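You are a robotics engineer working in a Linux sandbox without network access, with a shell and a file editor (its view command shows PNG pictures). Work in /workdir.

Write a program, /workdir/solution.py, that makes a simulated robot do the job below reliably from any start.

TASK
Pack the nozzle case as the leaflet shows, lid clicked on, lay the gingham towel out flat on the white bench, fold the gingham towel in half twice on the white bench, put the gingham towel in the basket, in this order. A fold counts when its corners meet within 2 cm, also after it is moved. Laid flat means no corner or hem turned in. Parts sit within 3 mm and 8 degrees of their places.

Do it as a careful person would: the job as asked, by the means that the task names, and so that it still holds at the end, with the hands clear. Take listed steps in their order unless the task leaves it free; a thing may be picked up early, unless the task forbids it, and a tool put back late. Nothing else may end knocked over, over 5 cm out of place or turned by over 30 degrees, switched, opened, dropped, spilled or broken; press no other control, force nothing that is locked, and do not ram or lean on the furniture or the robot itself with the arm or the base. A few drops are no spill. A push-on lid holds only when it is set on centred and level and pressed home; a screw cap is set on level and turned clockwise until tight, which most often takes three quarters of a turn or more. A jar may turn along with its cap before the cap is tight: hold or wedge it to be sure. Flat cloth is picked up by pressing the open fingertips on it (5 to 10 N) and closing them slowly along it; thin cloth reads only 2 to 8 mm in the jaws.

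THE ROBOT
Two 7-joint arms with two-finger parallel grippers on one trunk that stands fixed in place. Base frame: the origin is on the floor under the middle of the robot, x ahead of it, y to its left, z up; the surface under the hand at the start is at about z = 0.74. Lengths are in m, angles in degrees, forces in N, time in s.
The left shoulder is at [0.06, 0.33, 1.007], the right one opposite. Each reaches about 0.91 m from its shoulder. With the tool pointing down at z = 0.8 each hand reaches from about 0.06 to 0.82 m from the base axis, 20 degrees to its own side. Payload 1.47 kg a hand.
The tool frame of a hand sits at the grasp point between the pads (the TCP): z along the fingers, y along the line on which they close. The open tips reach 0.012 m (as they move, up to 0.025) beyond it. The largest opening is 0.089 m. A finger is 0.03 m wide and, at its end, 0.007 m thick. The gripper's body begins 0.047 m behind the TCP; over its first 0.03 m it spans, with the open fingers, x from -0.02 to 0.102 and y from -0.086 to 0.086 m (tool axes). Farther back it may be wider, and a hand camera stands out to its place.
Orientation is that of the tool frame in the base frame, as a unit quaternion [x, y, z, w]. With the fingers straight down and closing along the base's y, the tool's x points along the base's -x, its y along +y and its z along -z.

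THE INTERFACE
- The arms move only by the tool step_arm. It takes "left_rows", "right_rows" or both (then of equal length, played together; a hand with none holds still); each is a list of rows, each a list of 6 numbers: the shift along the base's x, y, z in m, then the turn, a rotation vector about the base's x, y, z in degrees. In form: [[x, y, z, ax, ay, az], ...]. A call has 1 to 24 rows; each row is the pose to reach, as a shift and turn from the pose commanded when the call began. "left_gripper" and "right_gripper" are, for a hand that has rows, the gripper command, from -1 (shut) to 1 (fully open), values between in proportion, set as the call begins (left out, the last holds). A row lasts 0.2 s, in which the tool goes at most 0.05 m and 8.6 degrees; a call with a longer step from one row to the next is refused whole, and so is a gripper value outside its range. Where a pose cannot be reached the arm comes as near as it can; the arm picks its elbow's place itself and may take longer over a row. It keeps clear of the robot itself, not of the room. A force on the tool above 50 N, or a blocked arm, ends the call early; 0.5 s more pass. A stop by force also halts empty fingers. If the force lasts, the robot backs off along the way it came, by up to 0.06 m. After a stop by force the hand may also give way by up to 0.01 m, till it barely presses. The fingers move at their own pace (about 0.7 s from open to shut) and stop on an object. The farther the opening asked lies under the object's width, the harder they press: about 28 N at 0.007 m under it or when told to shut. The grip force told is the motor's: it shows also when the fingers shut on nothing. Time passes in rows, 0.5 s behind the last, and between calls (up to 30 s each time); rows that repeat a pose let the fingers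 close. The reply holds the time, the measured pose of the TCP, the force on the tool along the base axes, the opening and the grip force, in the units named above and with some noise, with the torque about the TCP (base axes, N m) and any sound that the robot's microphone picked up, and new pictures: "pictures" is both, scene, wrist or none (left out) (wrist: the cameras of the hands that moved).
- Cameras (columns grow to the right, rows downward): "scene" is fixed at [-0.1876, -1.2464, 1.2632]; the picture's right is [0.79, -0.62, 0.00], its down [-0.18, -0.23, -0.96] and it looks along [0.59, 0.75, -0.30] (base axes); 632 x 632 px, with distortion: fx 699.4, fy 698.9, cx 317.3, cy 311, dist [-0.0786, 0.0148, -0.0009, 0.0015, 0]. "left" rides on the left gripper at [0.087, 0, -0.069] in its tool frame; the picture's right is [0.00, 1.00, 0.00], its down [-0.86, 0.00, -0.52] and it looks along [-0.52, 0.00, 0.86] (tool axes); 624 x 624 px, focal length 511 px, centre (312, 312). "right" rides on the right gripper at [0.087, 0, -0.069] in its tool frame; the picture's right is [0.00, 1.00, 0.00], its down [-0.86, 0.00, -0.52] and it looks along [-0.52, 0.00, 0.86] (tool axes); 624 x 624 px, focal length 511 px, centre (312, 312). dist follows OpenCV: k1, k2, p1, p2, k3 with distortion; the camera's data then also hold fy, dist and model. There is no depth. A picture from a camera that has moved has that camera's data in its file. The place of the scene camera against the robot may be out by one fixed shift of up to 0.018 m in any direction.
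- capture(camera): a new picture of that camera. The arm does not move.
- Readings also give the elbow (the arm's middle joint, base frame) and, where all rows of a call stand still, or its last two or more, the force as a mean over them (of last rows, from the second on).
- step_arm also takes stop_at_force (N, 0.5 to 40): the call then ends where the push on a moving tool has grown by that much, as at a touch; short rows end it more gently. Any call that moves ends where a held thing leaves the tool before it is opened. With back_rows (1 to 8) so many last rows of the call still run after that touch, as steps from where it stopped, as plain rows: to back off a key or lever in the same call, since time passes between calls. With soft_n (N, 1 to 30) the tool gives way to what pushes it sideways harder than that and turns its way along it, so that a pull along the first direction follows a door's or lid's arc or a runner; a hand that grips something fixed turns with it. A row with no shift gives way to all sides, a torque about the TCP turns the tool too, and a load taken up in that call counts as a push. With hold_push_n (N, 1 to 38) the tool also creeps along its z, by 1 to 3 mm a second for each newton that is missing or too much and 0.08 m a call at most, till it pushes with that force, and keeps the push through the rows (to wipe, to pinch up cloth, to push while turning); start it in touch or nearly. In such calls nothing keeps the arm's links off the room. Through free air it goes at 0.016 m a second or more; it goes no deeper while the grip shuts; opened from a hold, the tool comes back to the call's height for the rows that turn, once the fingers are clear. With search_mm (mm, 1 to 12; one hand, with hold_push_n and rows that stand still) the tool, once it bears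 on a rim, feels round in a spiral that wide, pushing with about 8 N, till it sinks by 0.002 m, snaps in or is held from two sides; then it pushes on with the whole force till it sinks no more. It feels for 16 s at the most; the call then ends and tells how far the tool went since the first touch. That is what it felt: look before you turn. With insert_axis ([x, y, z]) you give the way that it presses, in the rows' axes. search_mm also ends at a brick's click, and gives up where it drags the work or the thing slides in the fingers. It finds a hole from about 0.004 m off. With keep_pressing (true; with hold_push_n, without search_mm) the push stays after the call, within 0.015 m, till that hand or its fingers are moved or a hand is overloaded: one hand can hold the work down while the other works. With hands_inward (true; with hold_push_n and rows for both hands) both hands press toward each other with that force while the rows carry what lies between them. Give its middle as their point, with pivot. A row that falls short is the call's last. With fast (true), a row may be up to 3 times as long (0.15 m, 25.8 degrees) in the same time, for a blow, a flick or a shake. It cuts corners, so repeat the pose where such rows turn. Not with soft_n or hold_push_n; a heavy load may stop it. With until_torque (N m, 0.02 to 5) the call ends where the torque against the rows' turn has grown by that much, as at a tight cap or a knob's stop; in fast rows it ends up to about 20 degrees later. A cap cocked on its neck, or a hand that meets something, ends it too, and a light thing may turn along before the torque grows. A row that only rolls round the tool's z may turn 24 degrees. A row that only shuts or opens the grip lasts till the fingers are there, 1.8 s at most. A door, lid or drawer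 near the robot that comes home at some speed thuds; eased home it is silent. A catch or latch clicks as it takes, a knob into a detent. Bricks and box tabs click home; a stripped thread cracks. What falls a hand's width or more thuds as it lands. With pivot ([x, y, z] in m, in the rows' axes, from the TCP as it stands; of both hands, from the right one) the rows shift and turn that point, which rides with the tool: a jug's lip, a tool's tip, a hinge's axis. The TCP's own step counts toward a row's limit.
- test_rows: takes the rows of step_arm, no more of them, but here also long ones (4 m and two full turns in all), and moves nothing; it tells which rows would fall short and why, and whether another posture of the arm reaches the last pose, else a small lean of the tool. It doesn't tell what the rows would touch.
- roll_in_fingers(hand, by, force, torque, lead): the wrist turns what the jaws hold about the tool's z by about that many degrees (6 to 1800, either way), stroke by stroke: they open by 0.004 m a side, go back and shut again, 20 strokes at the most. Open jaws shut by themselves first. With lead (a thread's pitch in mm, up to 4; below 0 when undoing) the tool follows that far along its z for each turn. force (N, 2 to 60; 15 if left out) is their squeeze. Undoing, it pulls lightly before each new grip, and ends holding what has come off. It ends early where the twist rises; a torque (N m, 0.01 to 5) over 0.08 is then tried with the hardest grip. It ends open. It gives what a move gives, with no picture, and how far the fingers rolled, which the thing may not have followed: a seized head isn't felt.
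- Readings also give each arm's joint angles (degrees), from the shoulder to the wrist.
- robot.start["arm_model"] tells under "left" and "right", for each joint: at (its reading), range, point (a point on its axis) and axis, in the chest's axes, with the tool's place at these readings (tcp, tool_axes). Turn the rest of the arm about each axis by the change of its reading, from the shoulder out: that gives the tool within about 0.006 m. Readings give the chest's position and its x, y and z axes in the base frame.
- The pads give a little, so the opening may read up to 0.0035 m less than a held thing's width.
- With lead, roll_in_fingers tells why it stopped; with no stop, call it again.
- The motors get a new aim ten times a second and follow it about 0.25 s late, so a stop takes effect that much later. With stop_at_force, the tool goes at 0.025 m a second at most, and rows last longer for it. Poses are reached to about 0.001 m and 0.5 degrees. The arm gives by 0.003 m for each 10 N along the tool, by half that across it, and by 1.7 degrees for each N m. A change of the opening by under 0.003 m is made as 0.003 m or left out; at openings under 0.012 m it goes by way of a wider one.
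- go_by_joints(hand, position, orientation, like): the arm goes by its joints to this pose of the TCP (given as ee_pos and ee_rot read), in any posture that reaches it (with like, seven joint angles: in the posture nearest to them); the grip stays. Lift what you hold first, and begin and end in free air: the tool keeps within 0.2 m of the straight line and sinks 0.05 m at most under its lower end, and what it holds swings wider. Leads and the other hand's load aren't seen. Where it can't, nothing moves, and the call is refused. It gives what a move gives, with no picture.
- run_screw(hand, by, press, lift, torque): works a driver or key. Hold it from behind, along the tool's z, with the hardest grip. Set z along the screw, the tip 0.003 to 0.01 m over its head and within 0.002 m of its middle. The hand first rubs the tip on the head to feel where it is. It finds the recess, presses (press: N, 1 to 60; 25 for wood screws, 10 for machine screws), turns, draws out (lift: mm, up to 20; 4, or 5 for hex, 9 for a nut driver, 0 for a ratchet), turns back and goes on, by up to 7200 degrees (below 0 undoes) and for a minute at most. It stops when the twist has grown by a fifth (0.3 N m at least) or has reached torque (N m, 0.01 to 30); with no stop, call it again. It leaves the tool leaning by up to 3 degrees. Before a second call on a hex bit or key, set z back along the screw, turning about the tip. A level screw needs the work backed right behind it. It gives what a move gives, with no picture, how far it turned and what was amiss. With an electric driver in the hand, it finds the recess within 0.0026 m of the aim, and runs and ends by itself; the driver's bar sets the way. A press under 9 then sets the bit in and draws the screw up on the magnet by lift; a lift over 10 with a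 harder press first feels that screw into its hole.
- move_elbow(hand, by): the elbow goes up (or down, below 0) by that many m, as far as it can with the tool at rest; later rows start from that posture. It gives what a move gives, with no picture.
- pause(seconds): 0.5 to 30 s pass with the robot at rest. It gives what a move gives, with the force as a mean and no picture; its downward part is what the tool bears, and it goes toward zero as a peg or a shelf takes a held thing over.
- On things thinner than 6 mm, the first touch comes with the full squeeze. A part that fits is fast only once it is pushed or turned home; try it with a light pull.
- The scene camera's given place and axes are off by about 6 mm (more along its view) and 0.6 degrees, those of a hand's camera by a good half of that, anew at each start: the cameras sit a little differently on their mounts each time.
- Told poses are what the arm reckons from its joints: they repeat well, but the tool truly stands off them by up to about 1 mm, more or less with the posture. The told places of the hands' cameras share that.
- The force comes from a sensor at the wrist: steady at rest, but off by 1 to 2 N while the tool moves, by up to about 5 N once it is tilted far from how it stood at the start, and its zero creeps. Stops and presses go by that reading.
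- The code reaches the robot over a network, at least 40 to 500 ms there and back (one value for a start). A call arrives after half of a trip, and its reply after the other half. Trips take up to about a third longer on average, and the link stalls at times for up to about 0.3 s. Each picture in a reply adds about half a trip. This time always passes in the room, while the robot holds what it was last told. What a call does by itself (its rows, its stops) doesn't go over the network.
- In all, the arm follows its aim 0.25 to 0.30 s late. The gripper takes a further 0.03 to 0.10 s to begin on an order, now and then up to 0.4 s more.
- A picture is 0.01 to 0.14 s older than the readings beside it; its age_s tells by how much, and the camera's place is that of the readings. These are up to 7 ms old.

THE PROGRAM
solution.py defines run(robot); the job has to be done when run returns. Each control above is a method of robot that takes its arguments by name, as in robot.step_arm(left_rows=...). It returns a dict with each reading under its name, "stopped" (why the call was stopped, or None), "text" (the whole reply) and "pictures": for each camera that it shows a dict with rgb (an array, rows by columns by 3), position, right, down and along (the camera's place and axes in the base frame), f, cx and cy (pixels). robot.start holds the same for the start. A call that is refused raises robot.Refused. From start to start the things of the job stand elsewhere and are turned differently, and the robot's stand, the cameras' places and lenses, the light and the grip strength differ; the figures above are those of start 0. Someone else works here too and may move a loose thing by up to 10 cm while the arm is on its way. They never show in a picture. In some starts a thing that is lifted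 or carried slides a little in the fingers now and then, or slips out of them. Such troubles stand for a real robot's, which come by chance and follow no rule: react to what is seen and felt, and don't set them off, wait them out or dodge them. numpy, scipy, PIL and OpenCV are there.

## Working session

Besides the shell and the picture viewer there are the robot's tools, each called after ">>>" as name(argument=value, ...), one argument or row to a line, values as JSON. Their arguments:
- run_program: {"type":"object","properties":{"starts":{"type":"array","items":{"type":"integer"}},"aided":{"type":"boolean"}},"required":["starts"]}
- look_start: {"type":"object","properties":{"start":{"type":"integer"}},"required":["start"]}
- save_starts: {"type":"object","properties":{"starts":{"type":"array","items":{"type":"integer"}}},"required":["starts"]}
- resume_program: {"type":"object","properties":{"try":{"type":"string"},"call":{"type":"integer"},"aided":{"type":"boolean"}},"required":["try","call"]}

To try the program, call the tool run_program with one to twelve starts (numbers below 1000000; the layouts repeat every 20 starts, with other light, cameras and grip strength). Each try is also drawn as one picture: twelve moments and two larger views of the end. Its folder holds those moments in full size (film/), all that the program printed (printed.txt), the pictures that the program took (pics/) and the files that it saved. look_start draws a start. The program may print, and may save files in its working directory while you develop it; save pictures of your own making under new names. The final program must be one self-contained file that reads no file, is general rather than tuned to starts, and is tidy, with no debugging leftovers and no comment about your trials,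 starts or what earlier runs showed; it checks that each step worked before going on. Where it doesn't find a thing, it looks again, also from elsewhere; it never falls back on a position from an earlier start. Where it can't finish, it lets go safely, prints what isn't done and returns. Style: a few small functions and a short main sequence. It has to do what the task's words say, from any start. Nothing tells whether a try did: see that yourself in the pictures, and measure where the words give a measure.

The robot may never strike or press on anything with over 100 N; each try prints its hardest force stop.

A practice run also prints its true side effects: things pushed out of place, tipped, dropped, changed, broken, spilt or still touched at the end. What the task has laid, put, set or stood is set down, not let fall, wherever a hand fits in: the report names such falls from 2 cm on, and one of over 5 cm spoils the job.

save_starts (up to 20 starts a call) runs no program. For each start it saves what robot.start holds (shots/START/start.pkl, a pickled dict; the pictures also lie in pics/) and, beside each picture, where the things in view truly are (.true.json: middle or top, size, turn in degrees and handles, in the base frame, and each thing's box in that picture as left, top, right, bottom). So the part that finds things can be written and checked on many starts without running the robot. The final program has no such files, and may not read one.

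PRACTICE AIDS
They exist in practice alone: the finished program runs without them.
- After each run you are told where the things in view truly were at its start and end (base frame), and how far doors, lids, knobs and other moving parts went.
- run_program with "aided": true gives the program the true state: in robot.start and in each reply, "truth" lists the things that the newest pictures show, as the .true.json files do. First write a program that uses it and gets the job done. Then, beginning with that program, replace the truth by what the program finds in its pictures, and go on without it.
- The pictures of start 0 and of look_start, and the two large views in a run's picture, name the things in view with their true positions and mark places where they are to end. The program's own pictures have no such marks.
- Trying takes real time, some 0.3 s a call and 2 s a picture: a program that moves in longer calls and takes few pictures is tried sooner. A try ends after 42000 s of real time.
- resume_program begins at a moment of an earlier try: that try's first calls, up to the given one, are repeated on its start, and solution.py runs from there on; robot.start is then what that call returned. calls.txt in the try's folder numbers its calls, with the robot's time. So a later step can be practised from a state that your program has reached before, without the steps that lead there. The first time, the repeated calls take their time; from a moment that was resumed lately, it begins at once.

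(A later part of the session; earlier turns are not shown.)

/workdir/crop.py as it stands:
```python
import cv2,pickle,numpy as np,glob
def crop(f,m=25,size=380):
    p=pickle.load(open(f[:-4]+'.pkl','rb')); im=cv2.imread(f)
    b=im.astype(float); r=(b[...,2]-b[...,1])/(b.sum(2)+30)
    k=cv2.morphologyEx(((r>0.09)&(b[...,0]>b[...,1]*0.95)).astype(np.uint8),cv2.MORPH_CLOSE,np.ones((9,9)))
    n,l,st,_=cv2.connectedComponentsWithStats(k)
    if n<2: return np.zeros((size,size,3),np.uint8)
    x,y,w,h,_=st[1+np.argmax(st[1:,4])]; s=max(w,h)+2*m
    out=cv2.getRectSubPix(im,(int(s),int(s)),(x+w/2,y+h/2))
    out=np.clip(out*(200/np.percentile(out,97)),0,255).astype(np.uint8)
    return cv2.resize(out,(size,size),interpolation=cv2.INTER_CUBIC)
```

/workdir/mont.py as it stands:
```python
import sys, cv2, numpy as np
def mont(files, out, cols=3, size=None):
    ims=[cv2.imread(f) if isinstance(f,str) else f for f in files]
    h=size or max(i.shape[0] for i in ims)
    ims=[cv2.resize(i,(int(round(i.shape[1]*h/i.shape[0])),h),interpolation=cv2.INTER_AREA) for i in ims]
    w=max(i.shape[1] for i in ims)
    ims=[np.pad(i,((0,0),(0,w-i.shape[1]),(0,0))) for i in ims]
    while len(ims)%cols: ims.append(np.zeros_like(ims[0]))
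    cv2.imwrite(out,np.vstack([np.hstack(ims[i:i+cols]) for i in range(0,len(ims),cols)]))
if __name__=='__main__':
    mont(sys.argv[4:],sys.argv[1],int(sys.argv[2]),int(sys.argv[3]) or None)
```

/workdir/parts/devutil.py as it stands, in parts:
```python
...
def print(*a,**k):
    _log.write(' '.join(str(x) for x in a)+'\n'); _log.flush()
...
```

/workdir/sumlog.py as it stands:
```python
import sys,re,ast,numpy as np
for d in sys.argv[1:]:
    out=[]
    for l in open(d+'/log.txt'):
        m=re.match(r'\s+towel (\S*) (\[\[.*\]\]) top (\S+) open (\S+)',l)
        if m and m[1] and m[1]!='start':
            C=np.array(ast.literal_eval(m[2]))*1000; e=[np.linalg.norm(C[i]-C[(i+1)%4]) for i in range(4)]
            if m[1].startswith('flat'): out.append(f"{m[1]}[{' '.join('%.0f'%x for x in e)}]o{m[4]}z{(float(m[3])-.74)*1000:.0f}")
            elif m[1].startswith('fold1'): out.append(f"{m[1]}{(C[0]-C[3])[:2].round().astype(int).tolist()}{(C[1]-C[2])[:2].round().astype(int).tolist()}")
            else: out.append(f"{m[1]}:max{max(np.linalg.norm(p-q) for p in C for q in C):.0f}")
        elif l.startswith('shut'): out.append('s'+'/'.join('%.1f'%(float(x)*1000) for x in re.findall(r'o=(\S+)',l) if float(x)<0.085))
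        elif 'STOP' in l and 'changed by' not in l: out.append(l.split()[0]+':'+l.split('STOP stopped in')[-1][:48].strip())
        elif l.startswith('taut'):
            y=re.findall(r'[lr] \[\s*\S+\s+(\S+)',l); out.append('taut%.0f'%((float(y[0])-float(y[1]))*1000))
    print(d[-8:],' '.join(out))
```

>>> resume_program(
  try="007_start209",
  call=40,
  aided=true,
)

```text
start 209: the program ran to its end; ended at 152 s after 36 calls; force stops 0; side effects: none; picture: runs/009_start209/film.png
truly, at the start (base frame, m): nozzle case middle [0.552, -0.367, 0.76], turned -88.0 degrees; large piping nozzle middle [0.465, -0.306, 0.764], turned -88.0 degrees; large piping nozzle middle [0.402, -0.352, 0.764], turned -88.0 degrees; large piping nozzle middle [0.468, -0.392, 0.764], turned -88.0 degrees; large piping nozzle middle [0.405, -0.438, 0.764], turned -88.0 degrees; small piping nozzle middle [0.4, -0.309, 0.759], turned -88.0 degrees; small piping nozzle middle [0.466, -0.349, 0.759], turned -88.0 degrees; small piping nozzle middle [0.403, -0.395, 0.759], turned -88.0 degrees; small piping nozzle middle [0.47, -0.435, 0.759], turned -88.0 degrees; nozzle case lid middle [0.637, -0.364, 0.769], turned -88.0 degrees; gingham towel middle [0.504, -0.027, 0.762], its own corners [[0.491, -0.002, 0.741], [0.573, -0.15, 0.745], [0.424, -0.132, 0.741], [0.467, 0.143, 0.761]], 21% lying open; white bench top [0.646, -0.005, 0.74], turned -90.0 degrees; draining tray middle [0.512, -0.369, 0.744], turned -88.0 degrees; nozzle leaflet middle [0.817, 0.025, 0.873], turned -92.0 degrees
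truly, at the end (base frame, m): nozzle case middle [0.552, -0.367, 0.76], turned -88.0 degrees; large piping nozzle middle [0.465, -0.306, 0.764], turned -88.0 degrees; large piping nozzle middle [0.402, -0.352, 0.764], turned -88.0 degrees; large piping nozzle middle [0.468, -0.392, 0.764], turned -88.0 degrees; large piping nozzle middle [0.405, -0.438, 0.764], turned -88.0 degrees; small piping nozzle middle [0.4, -0.309, 0.759], turned -88.0 degrees; small piping nozzle middle [0.466, -0.349, 0.759], turned -88.0 degrees; small piping nozzle middle [0.403, -0.395, 0.759], turned -88.0 degrees; small piping nozzle middle [0.47, -0.435, 0.759], turned -88.0 degrees; nozzle case lid middle [0.637, -0.364, 0.769], turned -88.0 degrees; gingham towel middle [0.499, 0.402, 0.751], its own corners [[0.646, 0.362, 0.752], [0.578, 0.333, 0.748], [0.609, 0.339, 0.753], [0.621, 0.343, 0.766]], 26% lying open; white bench top [0.646, -0.005, 0.74], turned -90.0 degrees; basket top [0.512, 0.389, 0.745], turned -90.0 degrees; draining tray middle [0.512, -0.369, 0.744], turned -88.0 degrees; basket middle [0.512, 0.389, 0.762], turned -90.0 degrees
```

>>> resume_program(
  try="007_start209",
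  call=40,
  aided=true,
)

```text
start 209: the program ran to its end; ended at 147 s after 41 calls; force stops 0; side effects: none; picture: runs/010_start209/film.png
truly, at the start (base frame, m): nozzle case middle [0.552, -0.367, 0.76], turned -88.0 degrees; large piping nozzle middle [0.465, -0.306, 0.764], turned -88.0 degrees; large piping nozzle middle [0.402, -0.352, 0.764], turned -88.0 degrees; large piping nozzle middle [0.468, -0.392, 0.764], turned -88.0 degrees; large piping nozzle middle [0.405, -0.438, 0.764], turned -88.0 degrees; small piping nozzle middle [0.4, -0.309, 0.759], turned -88.0 degrees; small piping nozzle middle [0.466, -0.349, 0.759], turned -88.0 degrees; small piping nozzle middle [0.403, -0.395, 0.759], turned -88.0 degrees; small piping nozzle middle [0.47, -0.435, 0.759], turned -88.0 degrees; nozzle case lid middle [0.637, -0.364, 0.769], turned -88.0 degrees; gingham towel middle [0.504, -0.027, 0.762], its own corners [[0.491, -0.002, 0.741], [0.573, -0.15, 0.745], [0.424, -0.132, 0.741], [0.467, 0.143, 0.761]], 21% lying open; white bench top [0.646, -0.005, 0.74], turned -90.0 degrees; draining tray middle [0.512, -0.369, 0.744], turned -88.0 degrees; nozzle leaflet middle [0.817, 0.025, 0.873], turned -92.0 degrees
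truly, at the end (base frame, m): nozzle case middle [0.552, -0.367, 0.76], turned -88.0 degrees; large piping nozzle middle [0.465, -0.306, 0.764], turned -88.0 degrees; large piping nozzle middle [0.402, -0.352, 0.764], turned -88.0 degrees; large piping nozzle middle [0.468, -0.392, 0.764], turned -88.0 degrees; large piping nozzle middle [0.405, -0.438, 0.764], turned -88.0 degrees; small piping nozzle middle [0.4, -0.309, 0.759], turned -88.0 degrees; small piping nozzle middle [0.466, -0.349, 0.759], turned -88.0 degrees; small piping nozzle middle [0.403, -0.395, 0.759], turned -88.0 degrees; small piping nozzle middle [0.47, -0.435, 0.759], turned -88.0 degrees; nozzle case lid middle [0.637, -0.364, 0.769], turned -88.0 degrees; gingham towel middle [0.536, 0.409, 0.761], its own corners [[0.64, 0.319, 0.76], [0.575, 0.348, 0.747], [0.576, 0.476, 0.752], [0.585, 0.492, 0.746]], 26% lying open; white bench top [0.646, -0.005, 0.74], turned -90.0 degrees; basket top [0.512, 0.389, 0.745], turned -90.0 degrees; draining tray middle [0.512, -0.369, 0.744], turned -88.0 degrees; basket middle [0.512, 0.389, 0.762], turned -90.0 degrees
```

>>> resume_program(
  try="007_start201",
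  call=24,
  aided=true,
)

```text
start 201: the program ran to its end; ended at 68 s after 14 calls; force stops 0; side effects: none; picture: runs/011_start201/film.png
truly, at the start (base frame, m): nozzle case middle [0.554, -0.339, 0.76], turned -91.0 degrees; large piping nozzle middle [0.471, -0.272, 0.764], turned -91.0 degrees; large piping nozzle middle [0.405, -0.314, 0.764], turned -91.0 degrees; large piping nozzle middle [0.469, -0.358, 0.764], turned -91.0 degrees; large piping nozzle middle [0.402, -0.4, 0.764], turned -91.0 degrees; small piping nozzle middle [0.406, -0.271, 0.759], turned -91.0 degrees; small piping nozzle middle [0.47, -0.315, 0.759], turned -91.0 degrees; small piping nozzle middle [0.404, -0.357, 0.759], turned -91.0 degrees; small piping nozzle middle [0.467, -0.401, 0.759], turned -91.0 degrees; nozzle case lid middle [0.639, -0.341, 0.769], turned -91.0 degrees; gingham towel middle [0.504, 0.023, 0.762], its own corners [[0.491, 0.047, 0.741], [0.573, -0.1, 0.745], [0.424, -0.082, 0.741], [0.467, 0.193, 0.761]], 21% lying open; white bench top [0.646, 0.045, 0.74], turned -90.0 degrees; basket top [0.504, 0.457, 0.745], turned -90.0 degrees; draining tray middle [0.514, -0.338, 0.744], turned -91.0 degrees; basket middle [0.504, 0.457, 0.762], turned -90.0 degrees; nozzle leaflet middle [0.842, 0.038, 0.873], turned -80.0 degrees
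truly, at the end (base frame, m): nozzle case middle [0.554, -0.339, 0.76], turned -91.0 degrees; large piping nozzle middle [0.471, -0.272, 0.764], turned -91.0 degrees; large piping nozzle middle [0.405, -0.314, 0.764], turned -91.0 degrees; large piping nozzle middle [0.469, -0.358, 0.764], turned -91.0 degrees; large piping nozzle middle [0.402, -0.4, 0.764], turned -91.0 degrees; small piping nozzle middle [0.406, -0.271, 0.759], turned -91.0 degrees; small piping nozzle middle [0.47, -0.315, 0.759], turned -91.0 degrees; small piping nozzle middle [0.404, -0.357, 0.759], turned -91.0 degrees; small piping nozzle middle [0.467, -0.401, 0.759], turned -91.0 degrees; nozzle case lid middle [0.639, -0.341, 0.769], turned -91.0 degrees; gingham towel middle [0.479, 0.052, 0.741], its own corners [[0.628, 0.296, 0.741], [0.608, -0.143, 0.741], [0.329, -0.193, 0.746], [0.312, 0.271, 0.741]], 98% lying open; white bench top [0.646, 0.045, 0.74], turned -90.0 degrees; basket top [0.504, 0.457, 0.745], turned -90.0 degrees; draining tray middle [0.514, -0.338, 0.744], turned -91.0 degrees
```

```bash
cd /workdir; python3 sumlog.py runs/009* runs/010* runs/011*; grep -h "fold\|flat" runs/009*/log.txt runs/010*/log.txt runs/011*/log.txt | cut -c1-160; python3 - <<'E'
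import glob,cv2
from crop import crop
from mont import mont
ims=[]
for r in ('009','010'):
    ims+=[crop(glob.glob(f'runs/{r}*/*_{t}.png')[0]) for t in ('hang2','laid2','fold2','lifted','end')]
ims+=[crop(glob.glob(f'runs/011*/*_{t}.png')[0]) for t in ('flung','flat2','flat3')]
mont(ims,'v/a.png',5,380)
E
```

```text
start209 fold1[4, 3][-2, 2] s4.0/4.4 fold2:max44 s11.2 end:max74
start209 fold1[4, 3][-2, 2] s2.0 s3.2 fold2:max58 s11.2 end:max182
start201 flat2[443 283 444 314]o0.97z18 flat3[439 283 464 317]o0.98z15
   towel fold1 [[0.518, 0.235, 0.747], [0.515, -0.237, 0.748], [0.517, -0.239, 0.741], [0.514, 0.232, 0.745]] top 0.756 open 0.5 {}
   towel fold2 [[0.539, -0.023, 0.741], [0.499, -0.042, 0.742], [0.504, -0.04, 0.741], [0.533, -0.03, 0.741]] top 0.766 open 0.28 {}
   towel fold1 [[0.518, 0.235, 0.747], [0.515, -0.237, 0.748], [0.517, -0.239, 0.741], [0.514, 0.232, 0.745]] top 0.756 open 0.5 {}
   towel fold2 [[0.525, 0.013, 0.741], [0.511, -0.03, 0.748], [0.509, -0.043, 0.741], [0.502, -0.04, 0.741]] top 0.763 open 0.27 {}
   towel flat2 [[0.632, 0.302, 0.741], [0.608, -0.14, 0.741], [0.327, -0.167, 0.758], [0.319, 0.277, 0.741]] top 0.758 open 0.97 {}
   towel flat3 [[0.628, 0.296, 0.741], [0.608, -0.143, 0.741], [0.329, -0.193, 0.746], [0.312, 0.271, 0.741]] top 0.755 open 0.98 {}
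```

View /workdir/v/a.png

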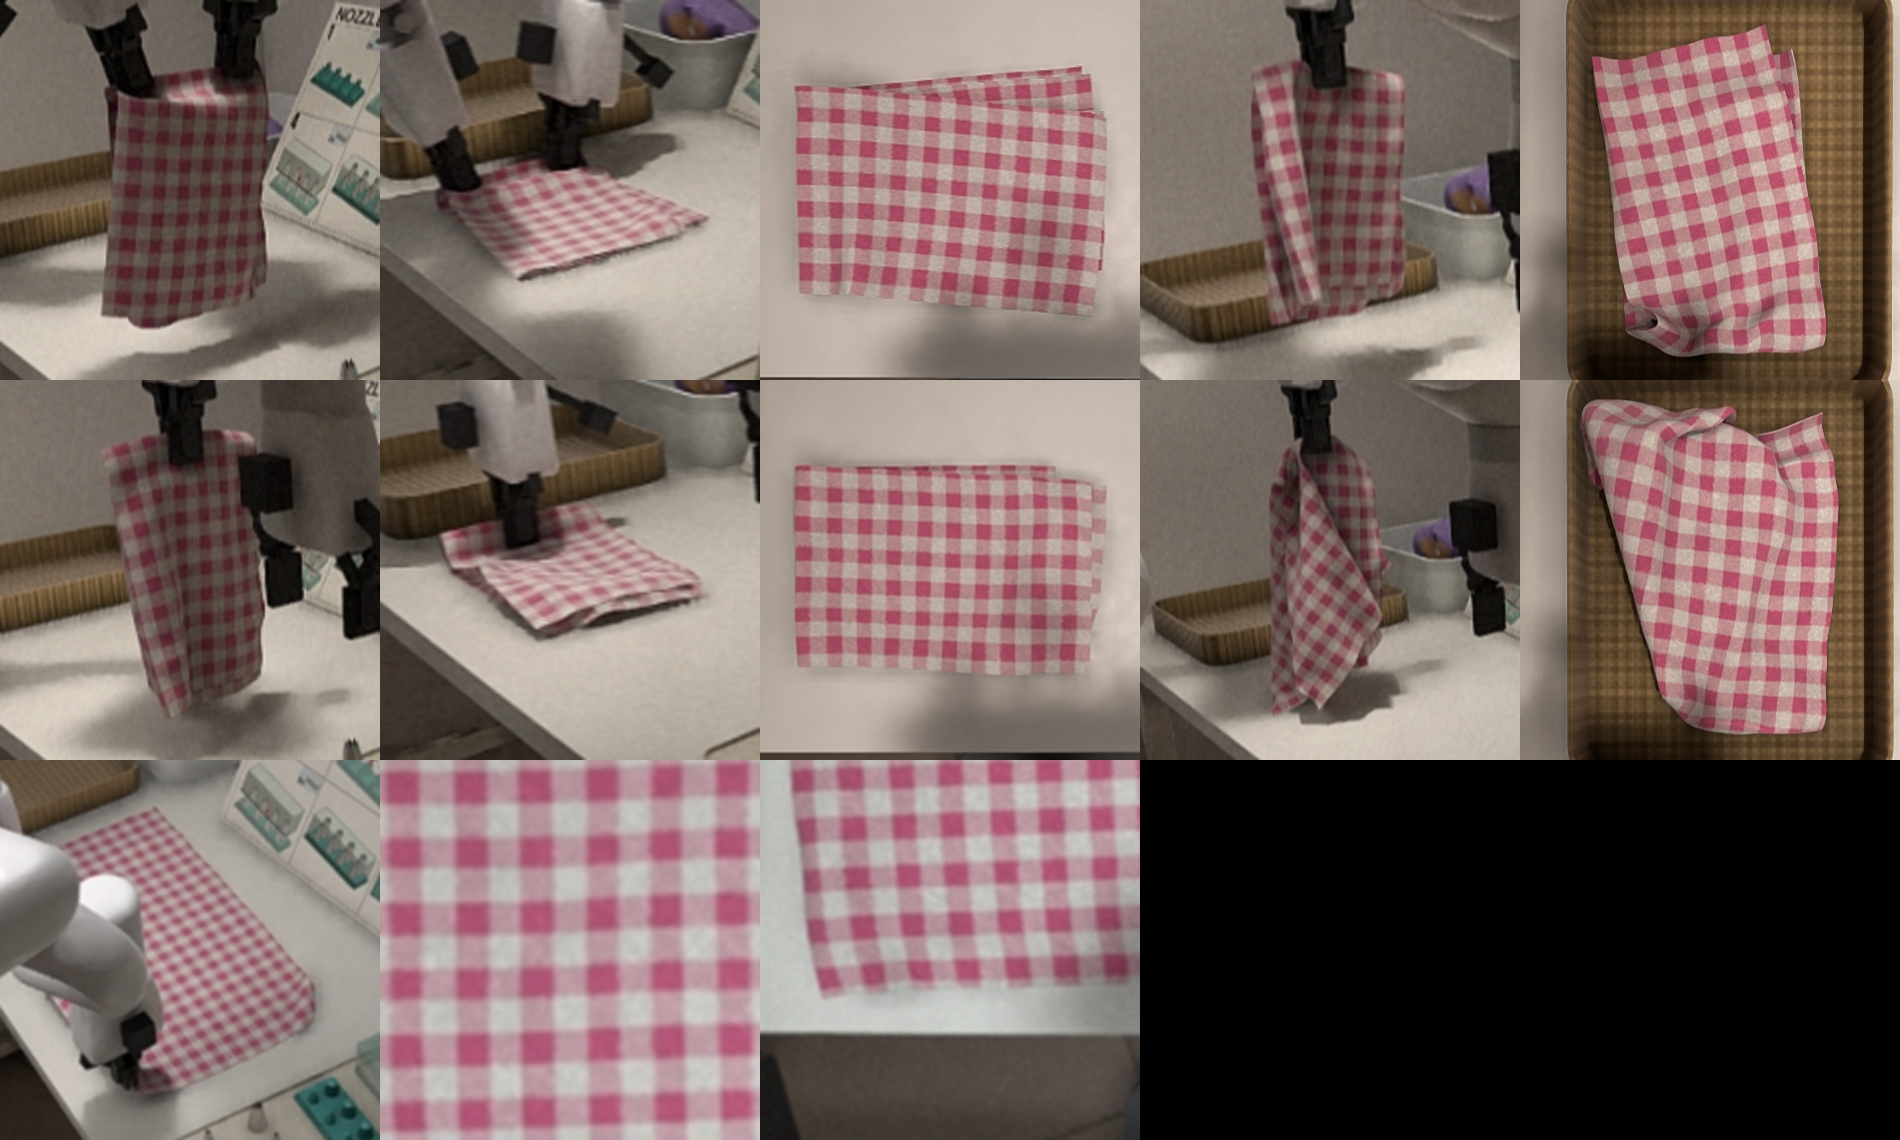

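```bash
cd /workdir
python3 - <<'E'
import cv2,numpy as np
a=cv2.imread('shots/0/pics/000_left.png')[0:240,130:590]
b=cv2.imread('runs/009_start209/'+[f for f in __import__('os').listdir('runs/009_start209') if f.endswith('end.png')][0])
print(b.shape)
a=cv2.resize(a,None,fx=4,fy=4,interpolation=cv2.INTER_CUBIC)
cv2.imwrite('v/a.png',np.clip(a*1.6,0,255).astype(np.uint8))
E
```

```text
(624, 624, 3)
```

View /workdir/v/a.png

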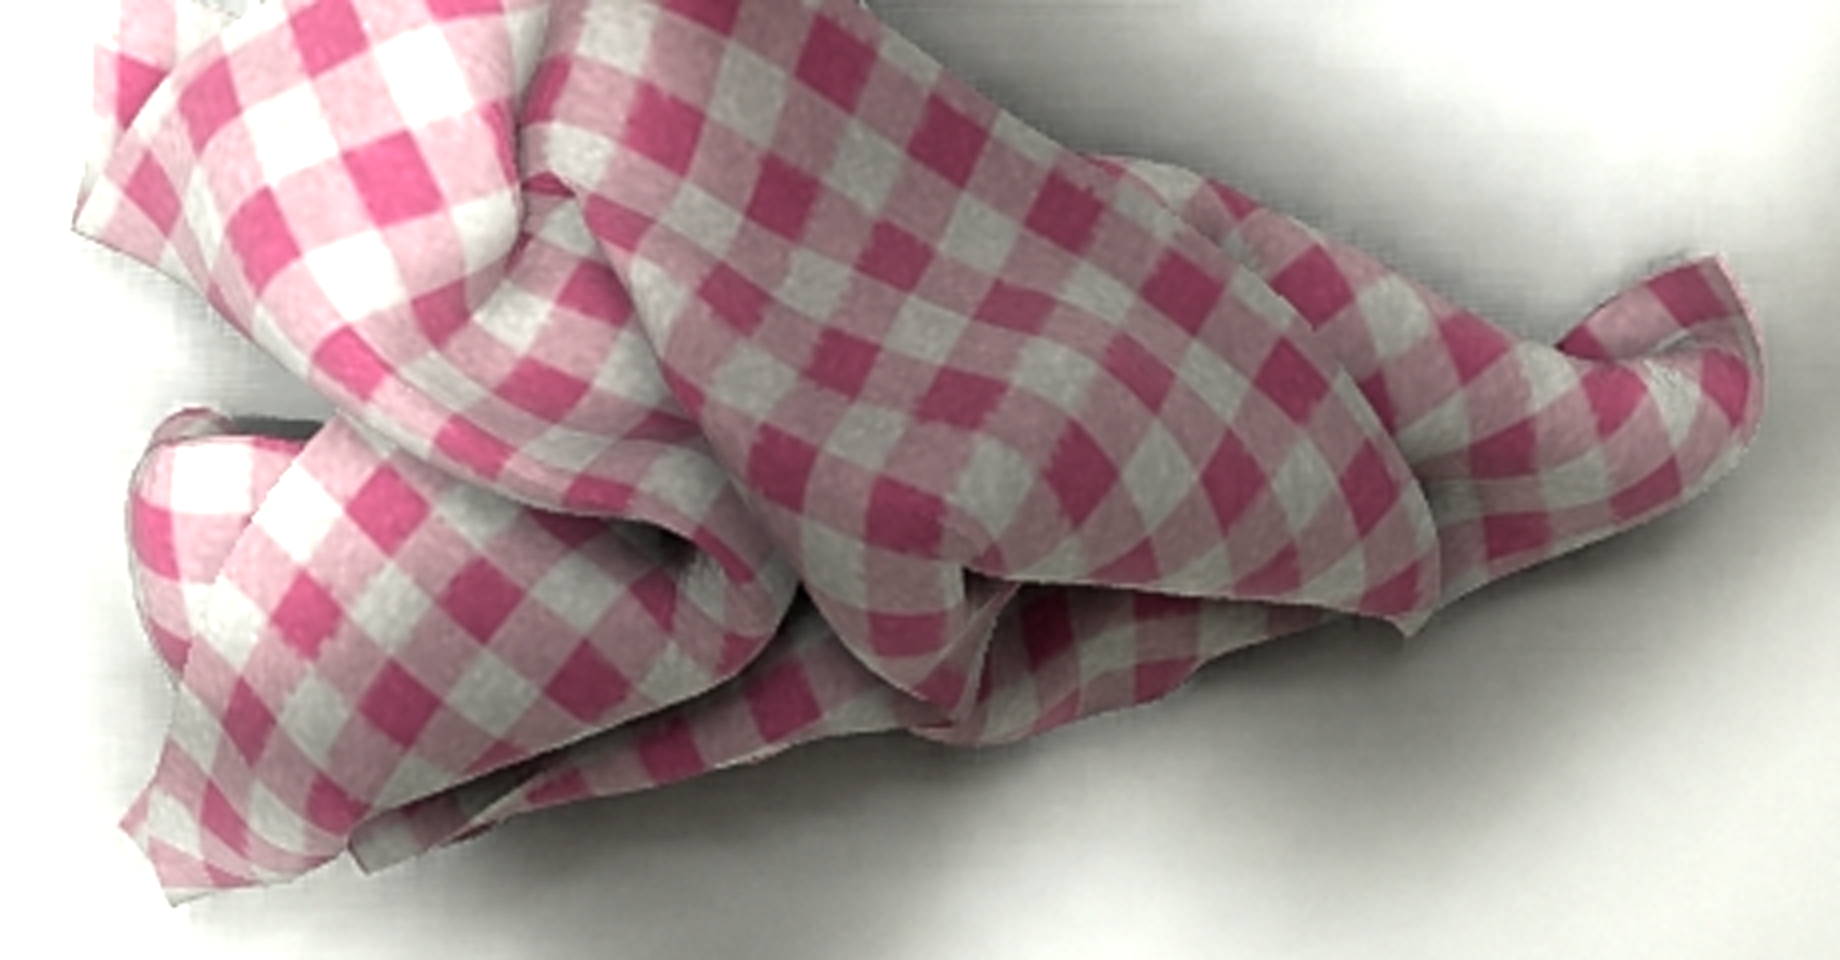

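```bash
cd /workdir && python3 - <<'E'
import glob,pickle,numpy as np
np.set_printoptions(precision=0,suppress=True,linewidth=200)
def T(f):
    p=pickle.load(open(f,'rb')); t=[t for t in p['truth'] if t['name']=='gingham towel']
    return p,(t[0] if t else None)
for tag in ('hang1','hang2','lifted'):
  for f in sorted(glob.glob(f'runs/0*/*_{tag}.pkl')):
    p,t=T(f)
    if not t or '005' in f: continue
    C=np.array(t['own_corners'])*1000; z=p['last']['left_ee_pos'][2]*1000
    print(tag,f[5:17],'drop',z-C[:,2],'top',round(t['top_z']*1000-z),'dx',C[:,0]-p['last']['left_ee_pos'][0]*1000,'o',p['last']['left_opening'],p['last']['right_opening'])
for r in ('009','010'):
  for tag in ('hang2','laid2','fold2','lifted','in','end'):
    p,t=T(glob.glob(f'runs/{r}*/*_{tag}.pkl')[0]); print(r,tag,(np.array(t['own_corners'])*1000-np.array(p['last']['left_ee_pos'])*1000*(tag not in('fold2','end'))).round().astype(int).tolist())
print(t)
E
```

```text
hang1 007_start200 drop [150. 180. 175. 160.] top -9 dx [17. 42. -1. 22.] o 0.0024 0.0024
hang1 007_start201 drop [167. 182. 149. 166.] top -10 dx [12.  7. -3. 13.] o 0.0025 0.0025
hang1 007_start202 drop [142. 196. 138. 156.] top -10 dx [26. -7.  5. 17.] o 0.0027 0.0024
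hang1 007_start203 drop [178. 169. 149. 147.] top -9 dx [ -8.  10.   1. -16.] o 0.0048 0.0024
hang1 007_start204 drop [144. 193. 134. 173.] top -8 dx [  1. -20. -15.  -5.] o 0.0022 0.0019
hang1 007_start205 drop [167. 151. 131. 158.] top -9 dx [ 4. -6. -7.  2.] o 0.0024 0.0029
hang1 007_start206 drop [181. 169. 152. 148.] top -10 dx [-17. -24. -23.  -7.] o 0.0029 0.0023
hang1 007_start207 drop [144. 196. 142. 165.] top -8 dx [ 26. -13. -14. -31.] o 0.0026 0.0026
hang1 007_start208 drop [149. 164. 167. 175.] top -10 dx [18.  8.  0. 16.] o 0.0029 0.0029
hang1 007_start209 drop [166. 163. 166. 160.] top -8 dx [15.  3. -8. 10.] o 0.0024 0.0024
hang1 007_start210 drop [168. 165. 166. 167.] top -9 dx [ 4.  0. -5.  3.] o 0.0023 0.0027
hang1 007_start211 drop [157. 141. 188. 182.] top -10 dx [16. 20. 12. 14.] o 0.0024 0.002
hang2 007_start200 drop [218. 268. 262. 254.] top -8 dx [ 46.  -5.   1. -29.] o 0.0084 0.0884
hang2 007_start201 drop [257. 234. 275. 266.] top -11 dx [ 59.  36.  -7. -54.] o 0.0112 0.0889
hang2 007_start202 drop [243. 254. 274. 212.] top -7 dx [49. 58.  9. 62.] o 0.0037 0.0887
hang2 007_start203 drop [275. 227. 275. 263.] top -7 dx [ 62.  46. -35. -43.] o 0.0108 0.0888
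hang2 007_start204 drop [248. 231. 261. 226.] top -3 dx [60. 66. 32. 46.] o 0.0037 0.0888
hang2 007_start205 drop [238. 217. 249. 242.] top 0 dx [61. 64. 51. 50.] o 0.0036 0.0888
hang2 007_start206 drop [240. 224. 235. 191.] top 1 dx [71. 60. 55. 59.] o 0.0036 0.0888
hang2 007_start207 drop [244. 227. 250. 219.] top -6 dx [59. 61. 40. 51.] o 0.0038 0.089
hang2 007_start208 drop [249. 222. 274. 257.] top -3 dx [ 30.  52.   6. -36.] o 0.0113 0.0883
hang2 007_start209 drop [236. 237. 234. 248.] top -4 dx [ 89.  69. 104.  80.] o 0.0024 0.0888
hang2 007_start210 drop [248. 229. 273. 257.] top -9 dx [ 35.  43.  -9. -38.] o 0.0107 0.0884
hang2 007_start211 drop [228. 235. 239. 244.] top -5 dx [53. 19. 55. 70.] o 0.0036 0.0888
hang2 009_start209 drop [242. 235. 238. 246.] top -8 dx [ 29. -22. -13.  10.] o 0.0036 0.0044
hang2 010_start209 drop [235. 234. 249. 250.] top 4 dx [62. 63. 63. 50.] o 0.0032 0.0888
lifted 007_start200 drop [147. 236. 318. 272.] top -2 dx [ 87.  60.  61. -65.] o 0.0032 0.0884
lifted 007_start201 drop [223. 203. 282. 286.] top 8 dx [ 43.  34.  -2. -72.] o 0.0083 0.0889
lifted 007_start202 drop [225. 228. 253. 193.] top 4 dx [66. 48.  4. 47.] o 0.0088 0.0887
lifted 007_start203 drop [247. 197. 245. 260.] top 2 dx [ 47.  29. -78. -50.] o 0.0033 0.0888
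lifted 007_start204 drop [247. 208. 308. 302.] top 2 dx [ 39.  60.  17. -60.] o 0.01 0.0888
lifted 007_start205 drop [213. 201. 232. 219.] top -2 dx [74. 60. 53. 46.] o 0.0132 0.0888
lifted 007_start206 drop [277. 210. 272. 311.] top -8 dx [ 58.  26. -55.  -8.] o 0.0108 0.0888
lifted 007_start207 drop [255. 193. 223. 193.] top 5 dx [19. 73. 39. 60.] o 0.007 0.089
lifted 007_start208 drop [178. 196. 311. 317.] top 3 dx [122.  64. -80. -18.] o 0.0041 0.0883
lifted 007_start209 drop [228. 231. 241. 248.] top 0 dx [62. 46. 65. 40.] o 0.0036 0.0888
lifted 007_start210 drop [223. 187. 293. 300.] top 9 dx [ 29.  42. -46. -42.] o 0.0092 0.0884
lifted 007_start211 drop [240. 218. 313. 304.] top -5 dx [103.  15.  -5. -77.] o 0.01 0.0888
009 hang2 [[29, 18, -242], [-22, -27, -235], [-13, -17, -238], [10, 11, -246]]
009 laid2 [[45, -196, -33], [5, -215, -32], [10, -213, -33], [39, -203, -33]]
009 fold2 [[539, -23, 741], [499, -42, 742], [504, -40, 741], [533, -30, 741]]
009 lifted [[36, 45, -261], [40, -18, -218], [42, -9, -234], [62, 7, -234]]
009 in [[238, -28, -27], [171, -57, -31], [201, -51, -26], [213, -47, -13]]
009 end [[646, 362, 752], [578, 333, 748], [609, 339, 753], [621, 343, 766]]
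010 hang2 [[62, 32, -235], [63, -4, -234], [63, 5, -249], [50, 17, -250]]
010 laid2 [[84, -167, -30], [70, -209, -23], [68, -223, -30], [62, -219, -30]]
010 fold2 [[525, 13, 741], [511, -30, 748], [509, -43, 741], [502, -40, 741]]
010 lifted [[64, 21, -273], [45, -39, -205], [-54, -61, -299], [-83, 2, -317]]
010 in [[234, -71, -17], [170, -42, -30], [170, 86, -26], [180, 102, -31]]
010 end [[640, 319, 760], [575, 348, 747], [576, 476, 752], [585, 492, 746]]
{'name': 'gingham towel', 'centre': [0.536, 0.409, 0.761], 'corners': [[0.639, 0.497, 0.77], [0.414, 0.432, 0.763], [0.396, 0.319, 0.748], [0.64, 0.319, 0.76]], 'top_z': 0.807, 'own_corners': [[0.64, 0.319, 0.76], [0.575, 0.348, 0.747], [0.576, 0.476, 0.752], [0.585, 0.492, 0.746]], 'lies_open': 0.26}
```

```bash
cd /workdir
python3 - <<'E'
import cv2,numpy as np
from mont import mont
ims=[]
for s,h in ((0,'left'),(3,'right'),(7,'left')):
    a=cv2.imread(f'shots/{s}/pics/000_{h}.png')[370:624,0:170]
    a=(255*(a/255)**0.5).astype(np.uint8)
    ims.append(cv2.resize(a,None,fx=3.5,fy=3.5,interpolation=cv2.INTER_CUBIC))
mont(ims,'v/a.png',3)
E
```

```text
(no output)
```

View /workdir/v/a.png

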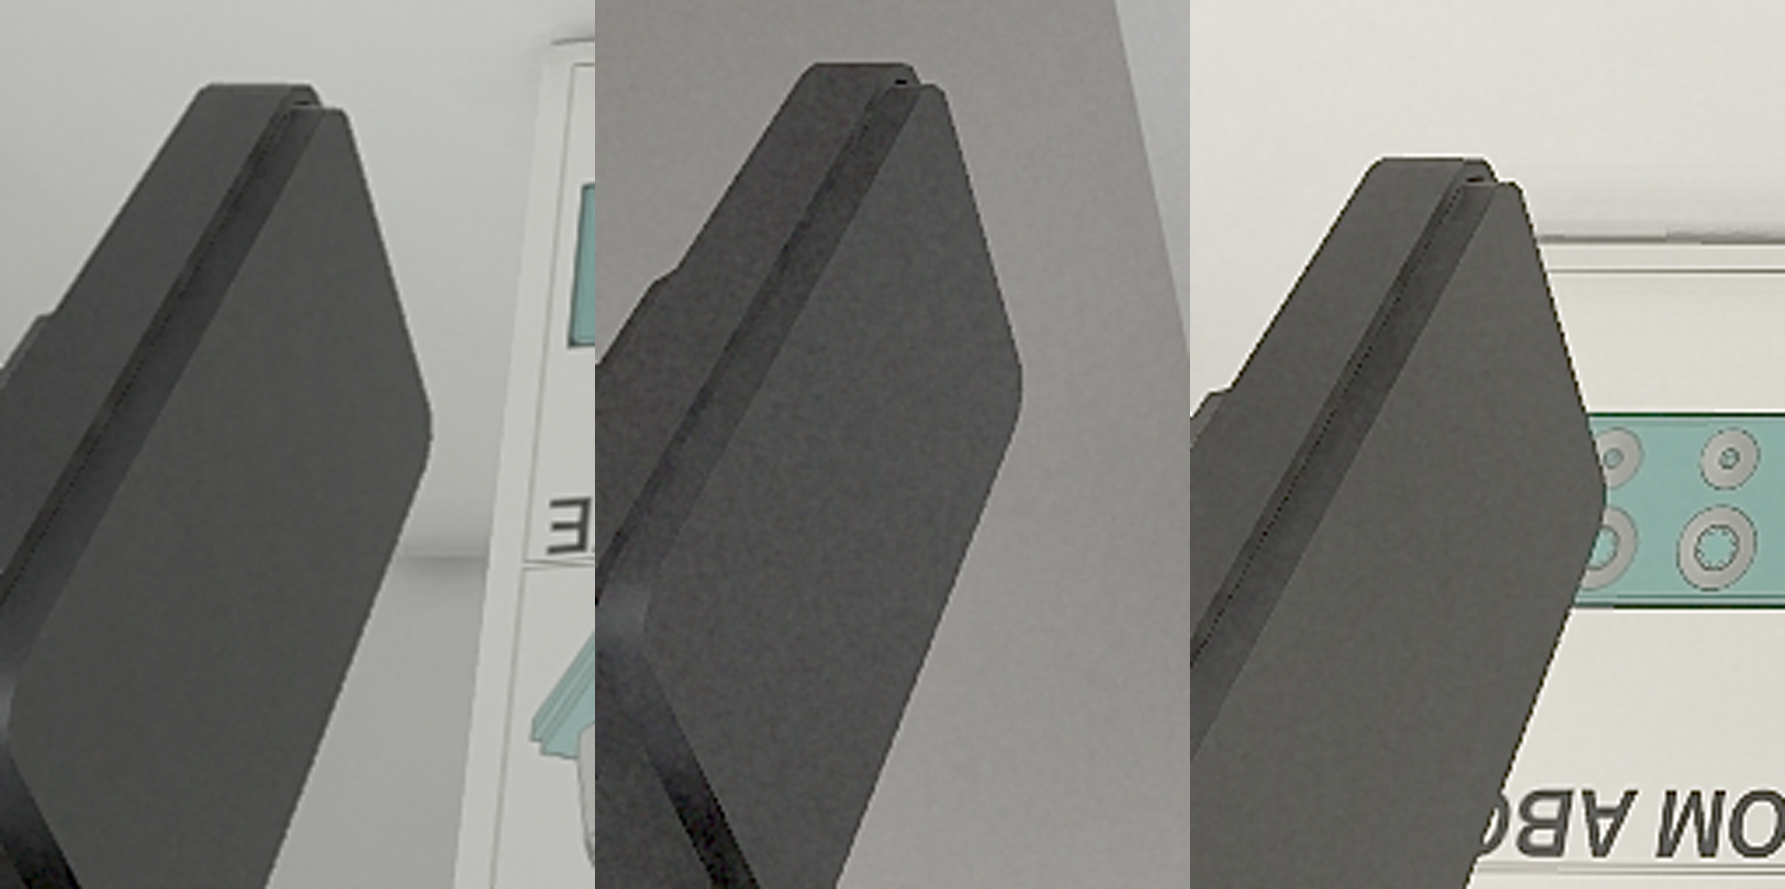

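```bash
cd /workdir; ls; nproc; free -g
```

```text
crop.py
exp1.py
exp2.py
exp3.py
exp6.py
exp7.py
exp9.py
layouts.pkl
mont.py
parts
pics
runs
shots
solution.py
start0
sumlog.py
v
2
               total        used        free      shared  buff/cache   available
Mem:               3           0           3           0           0           3
Swap:              0           0           0
```

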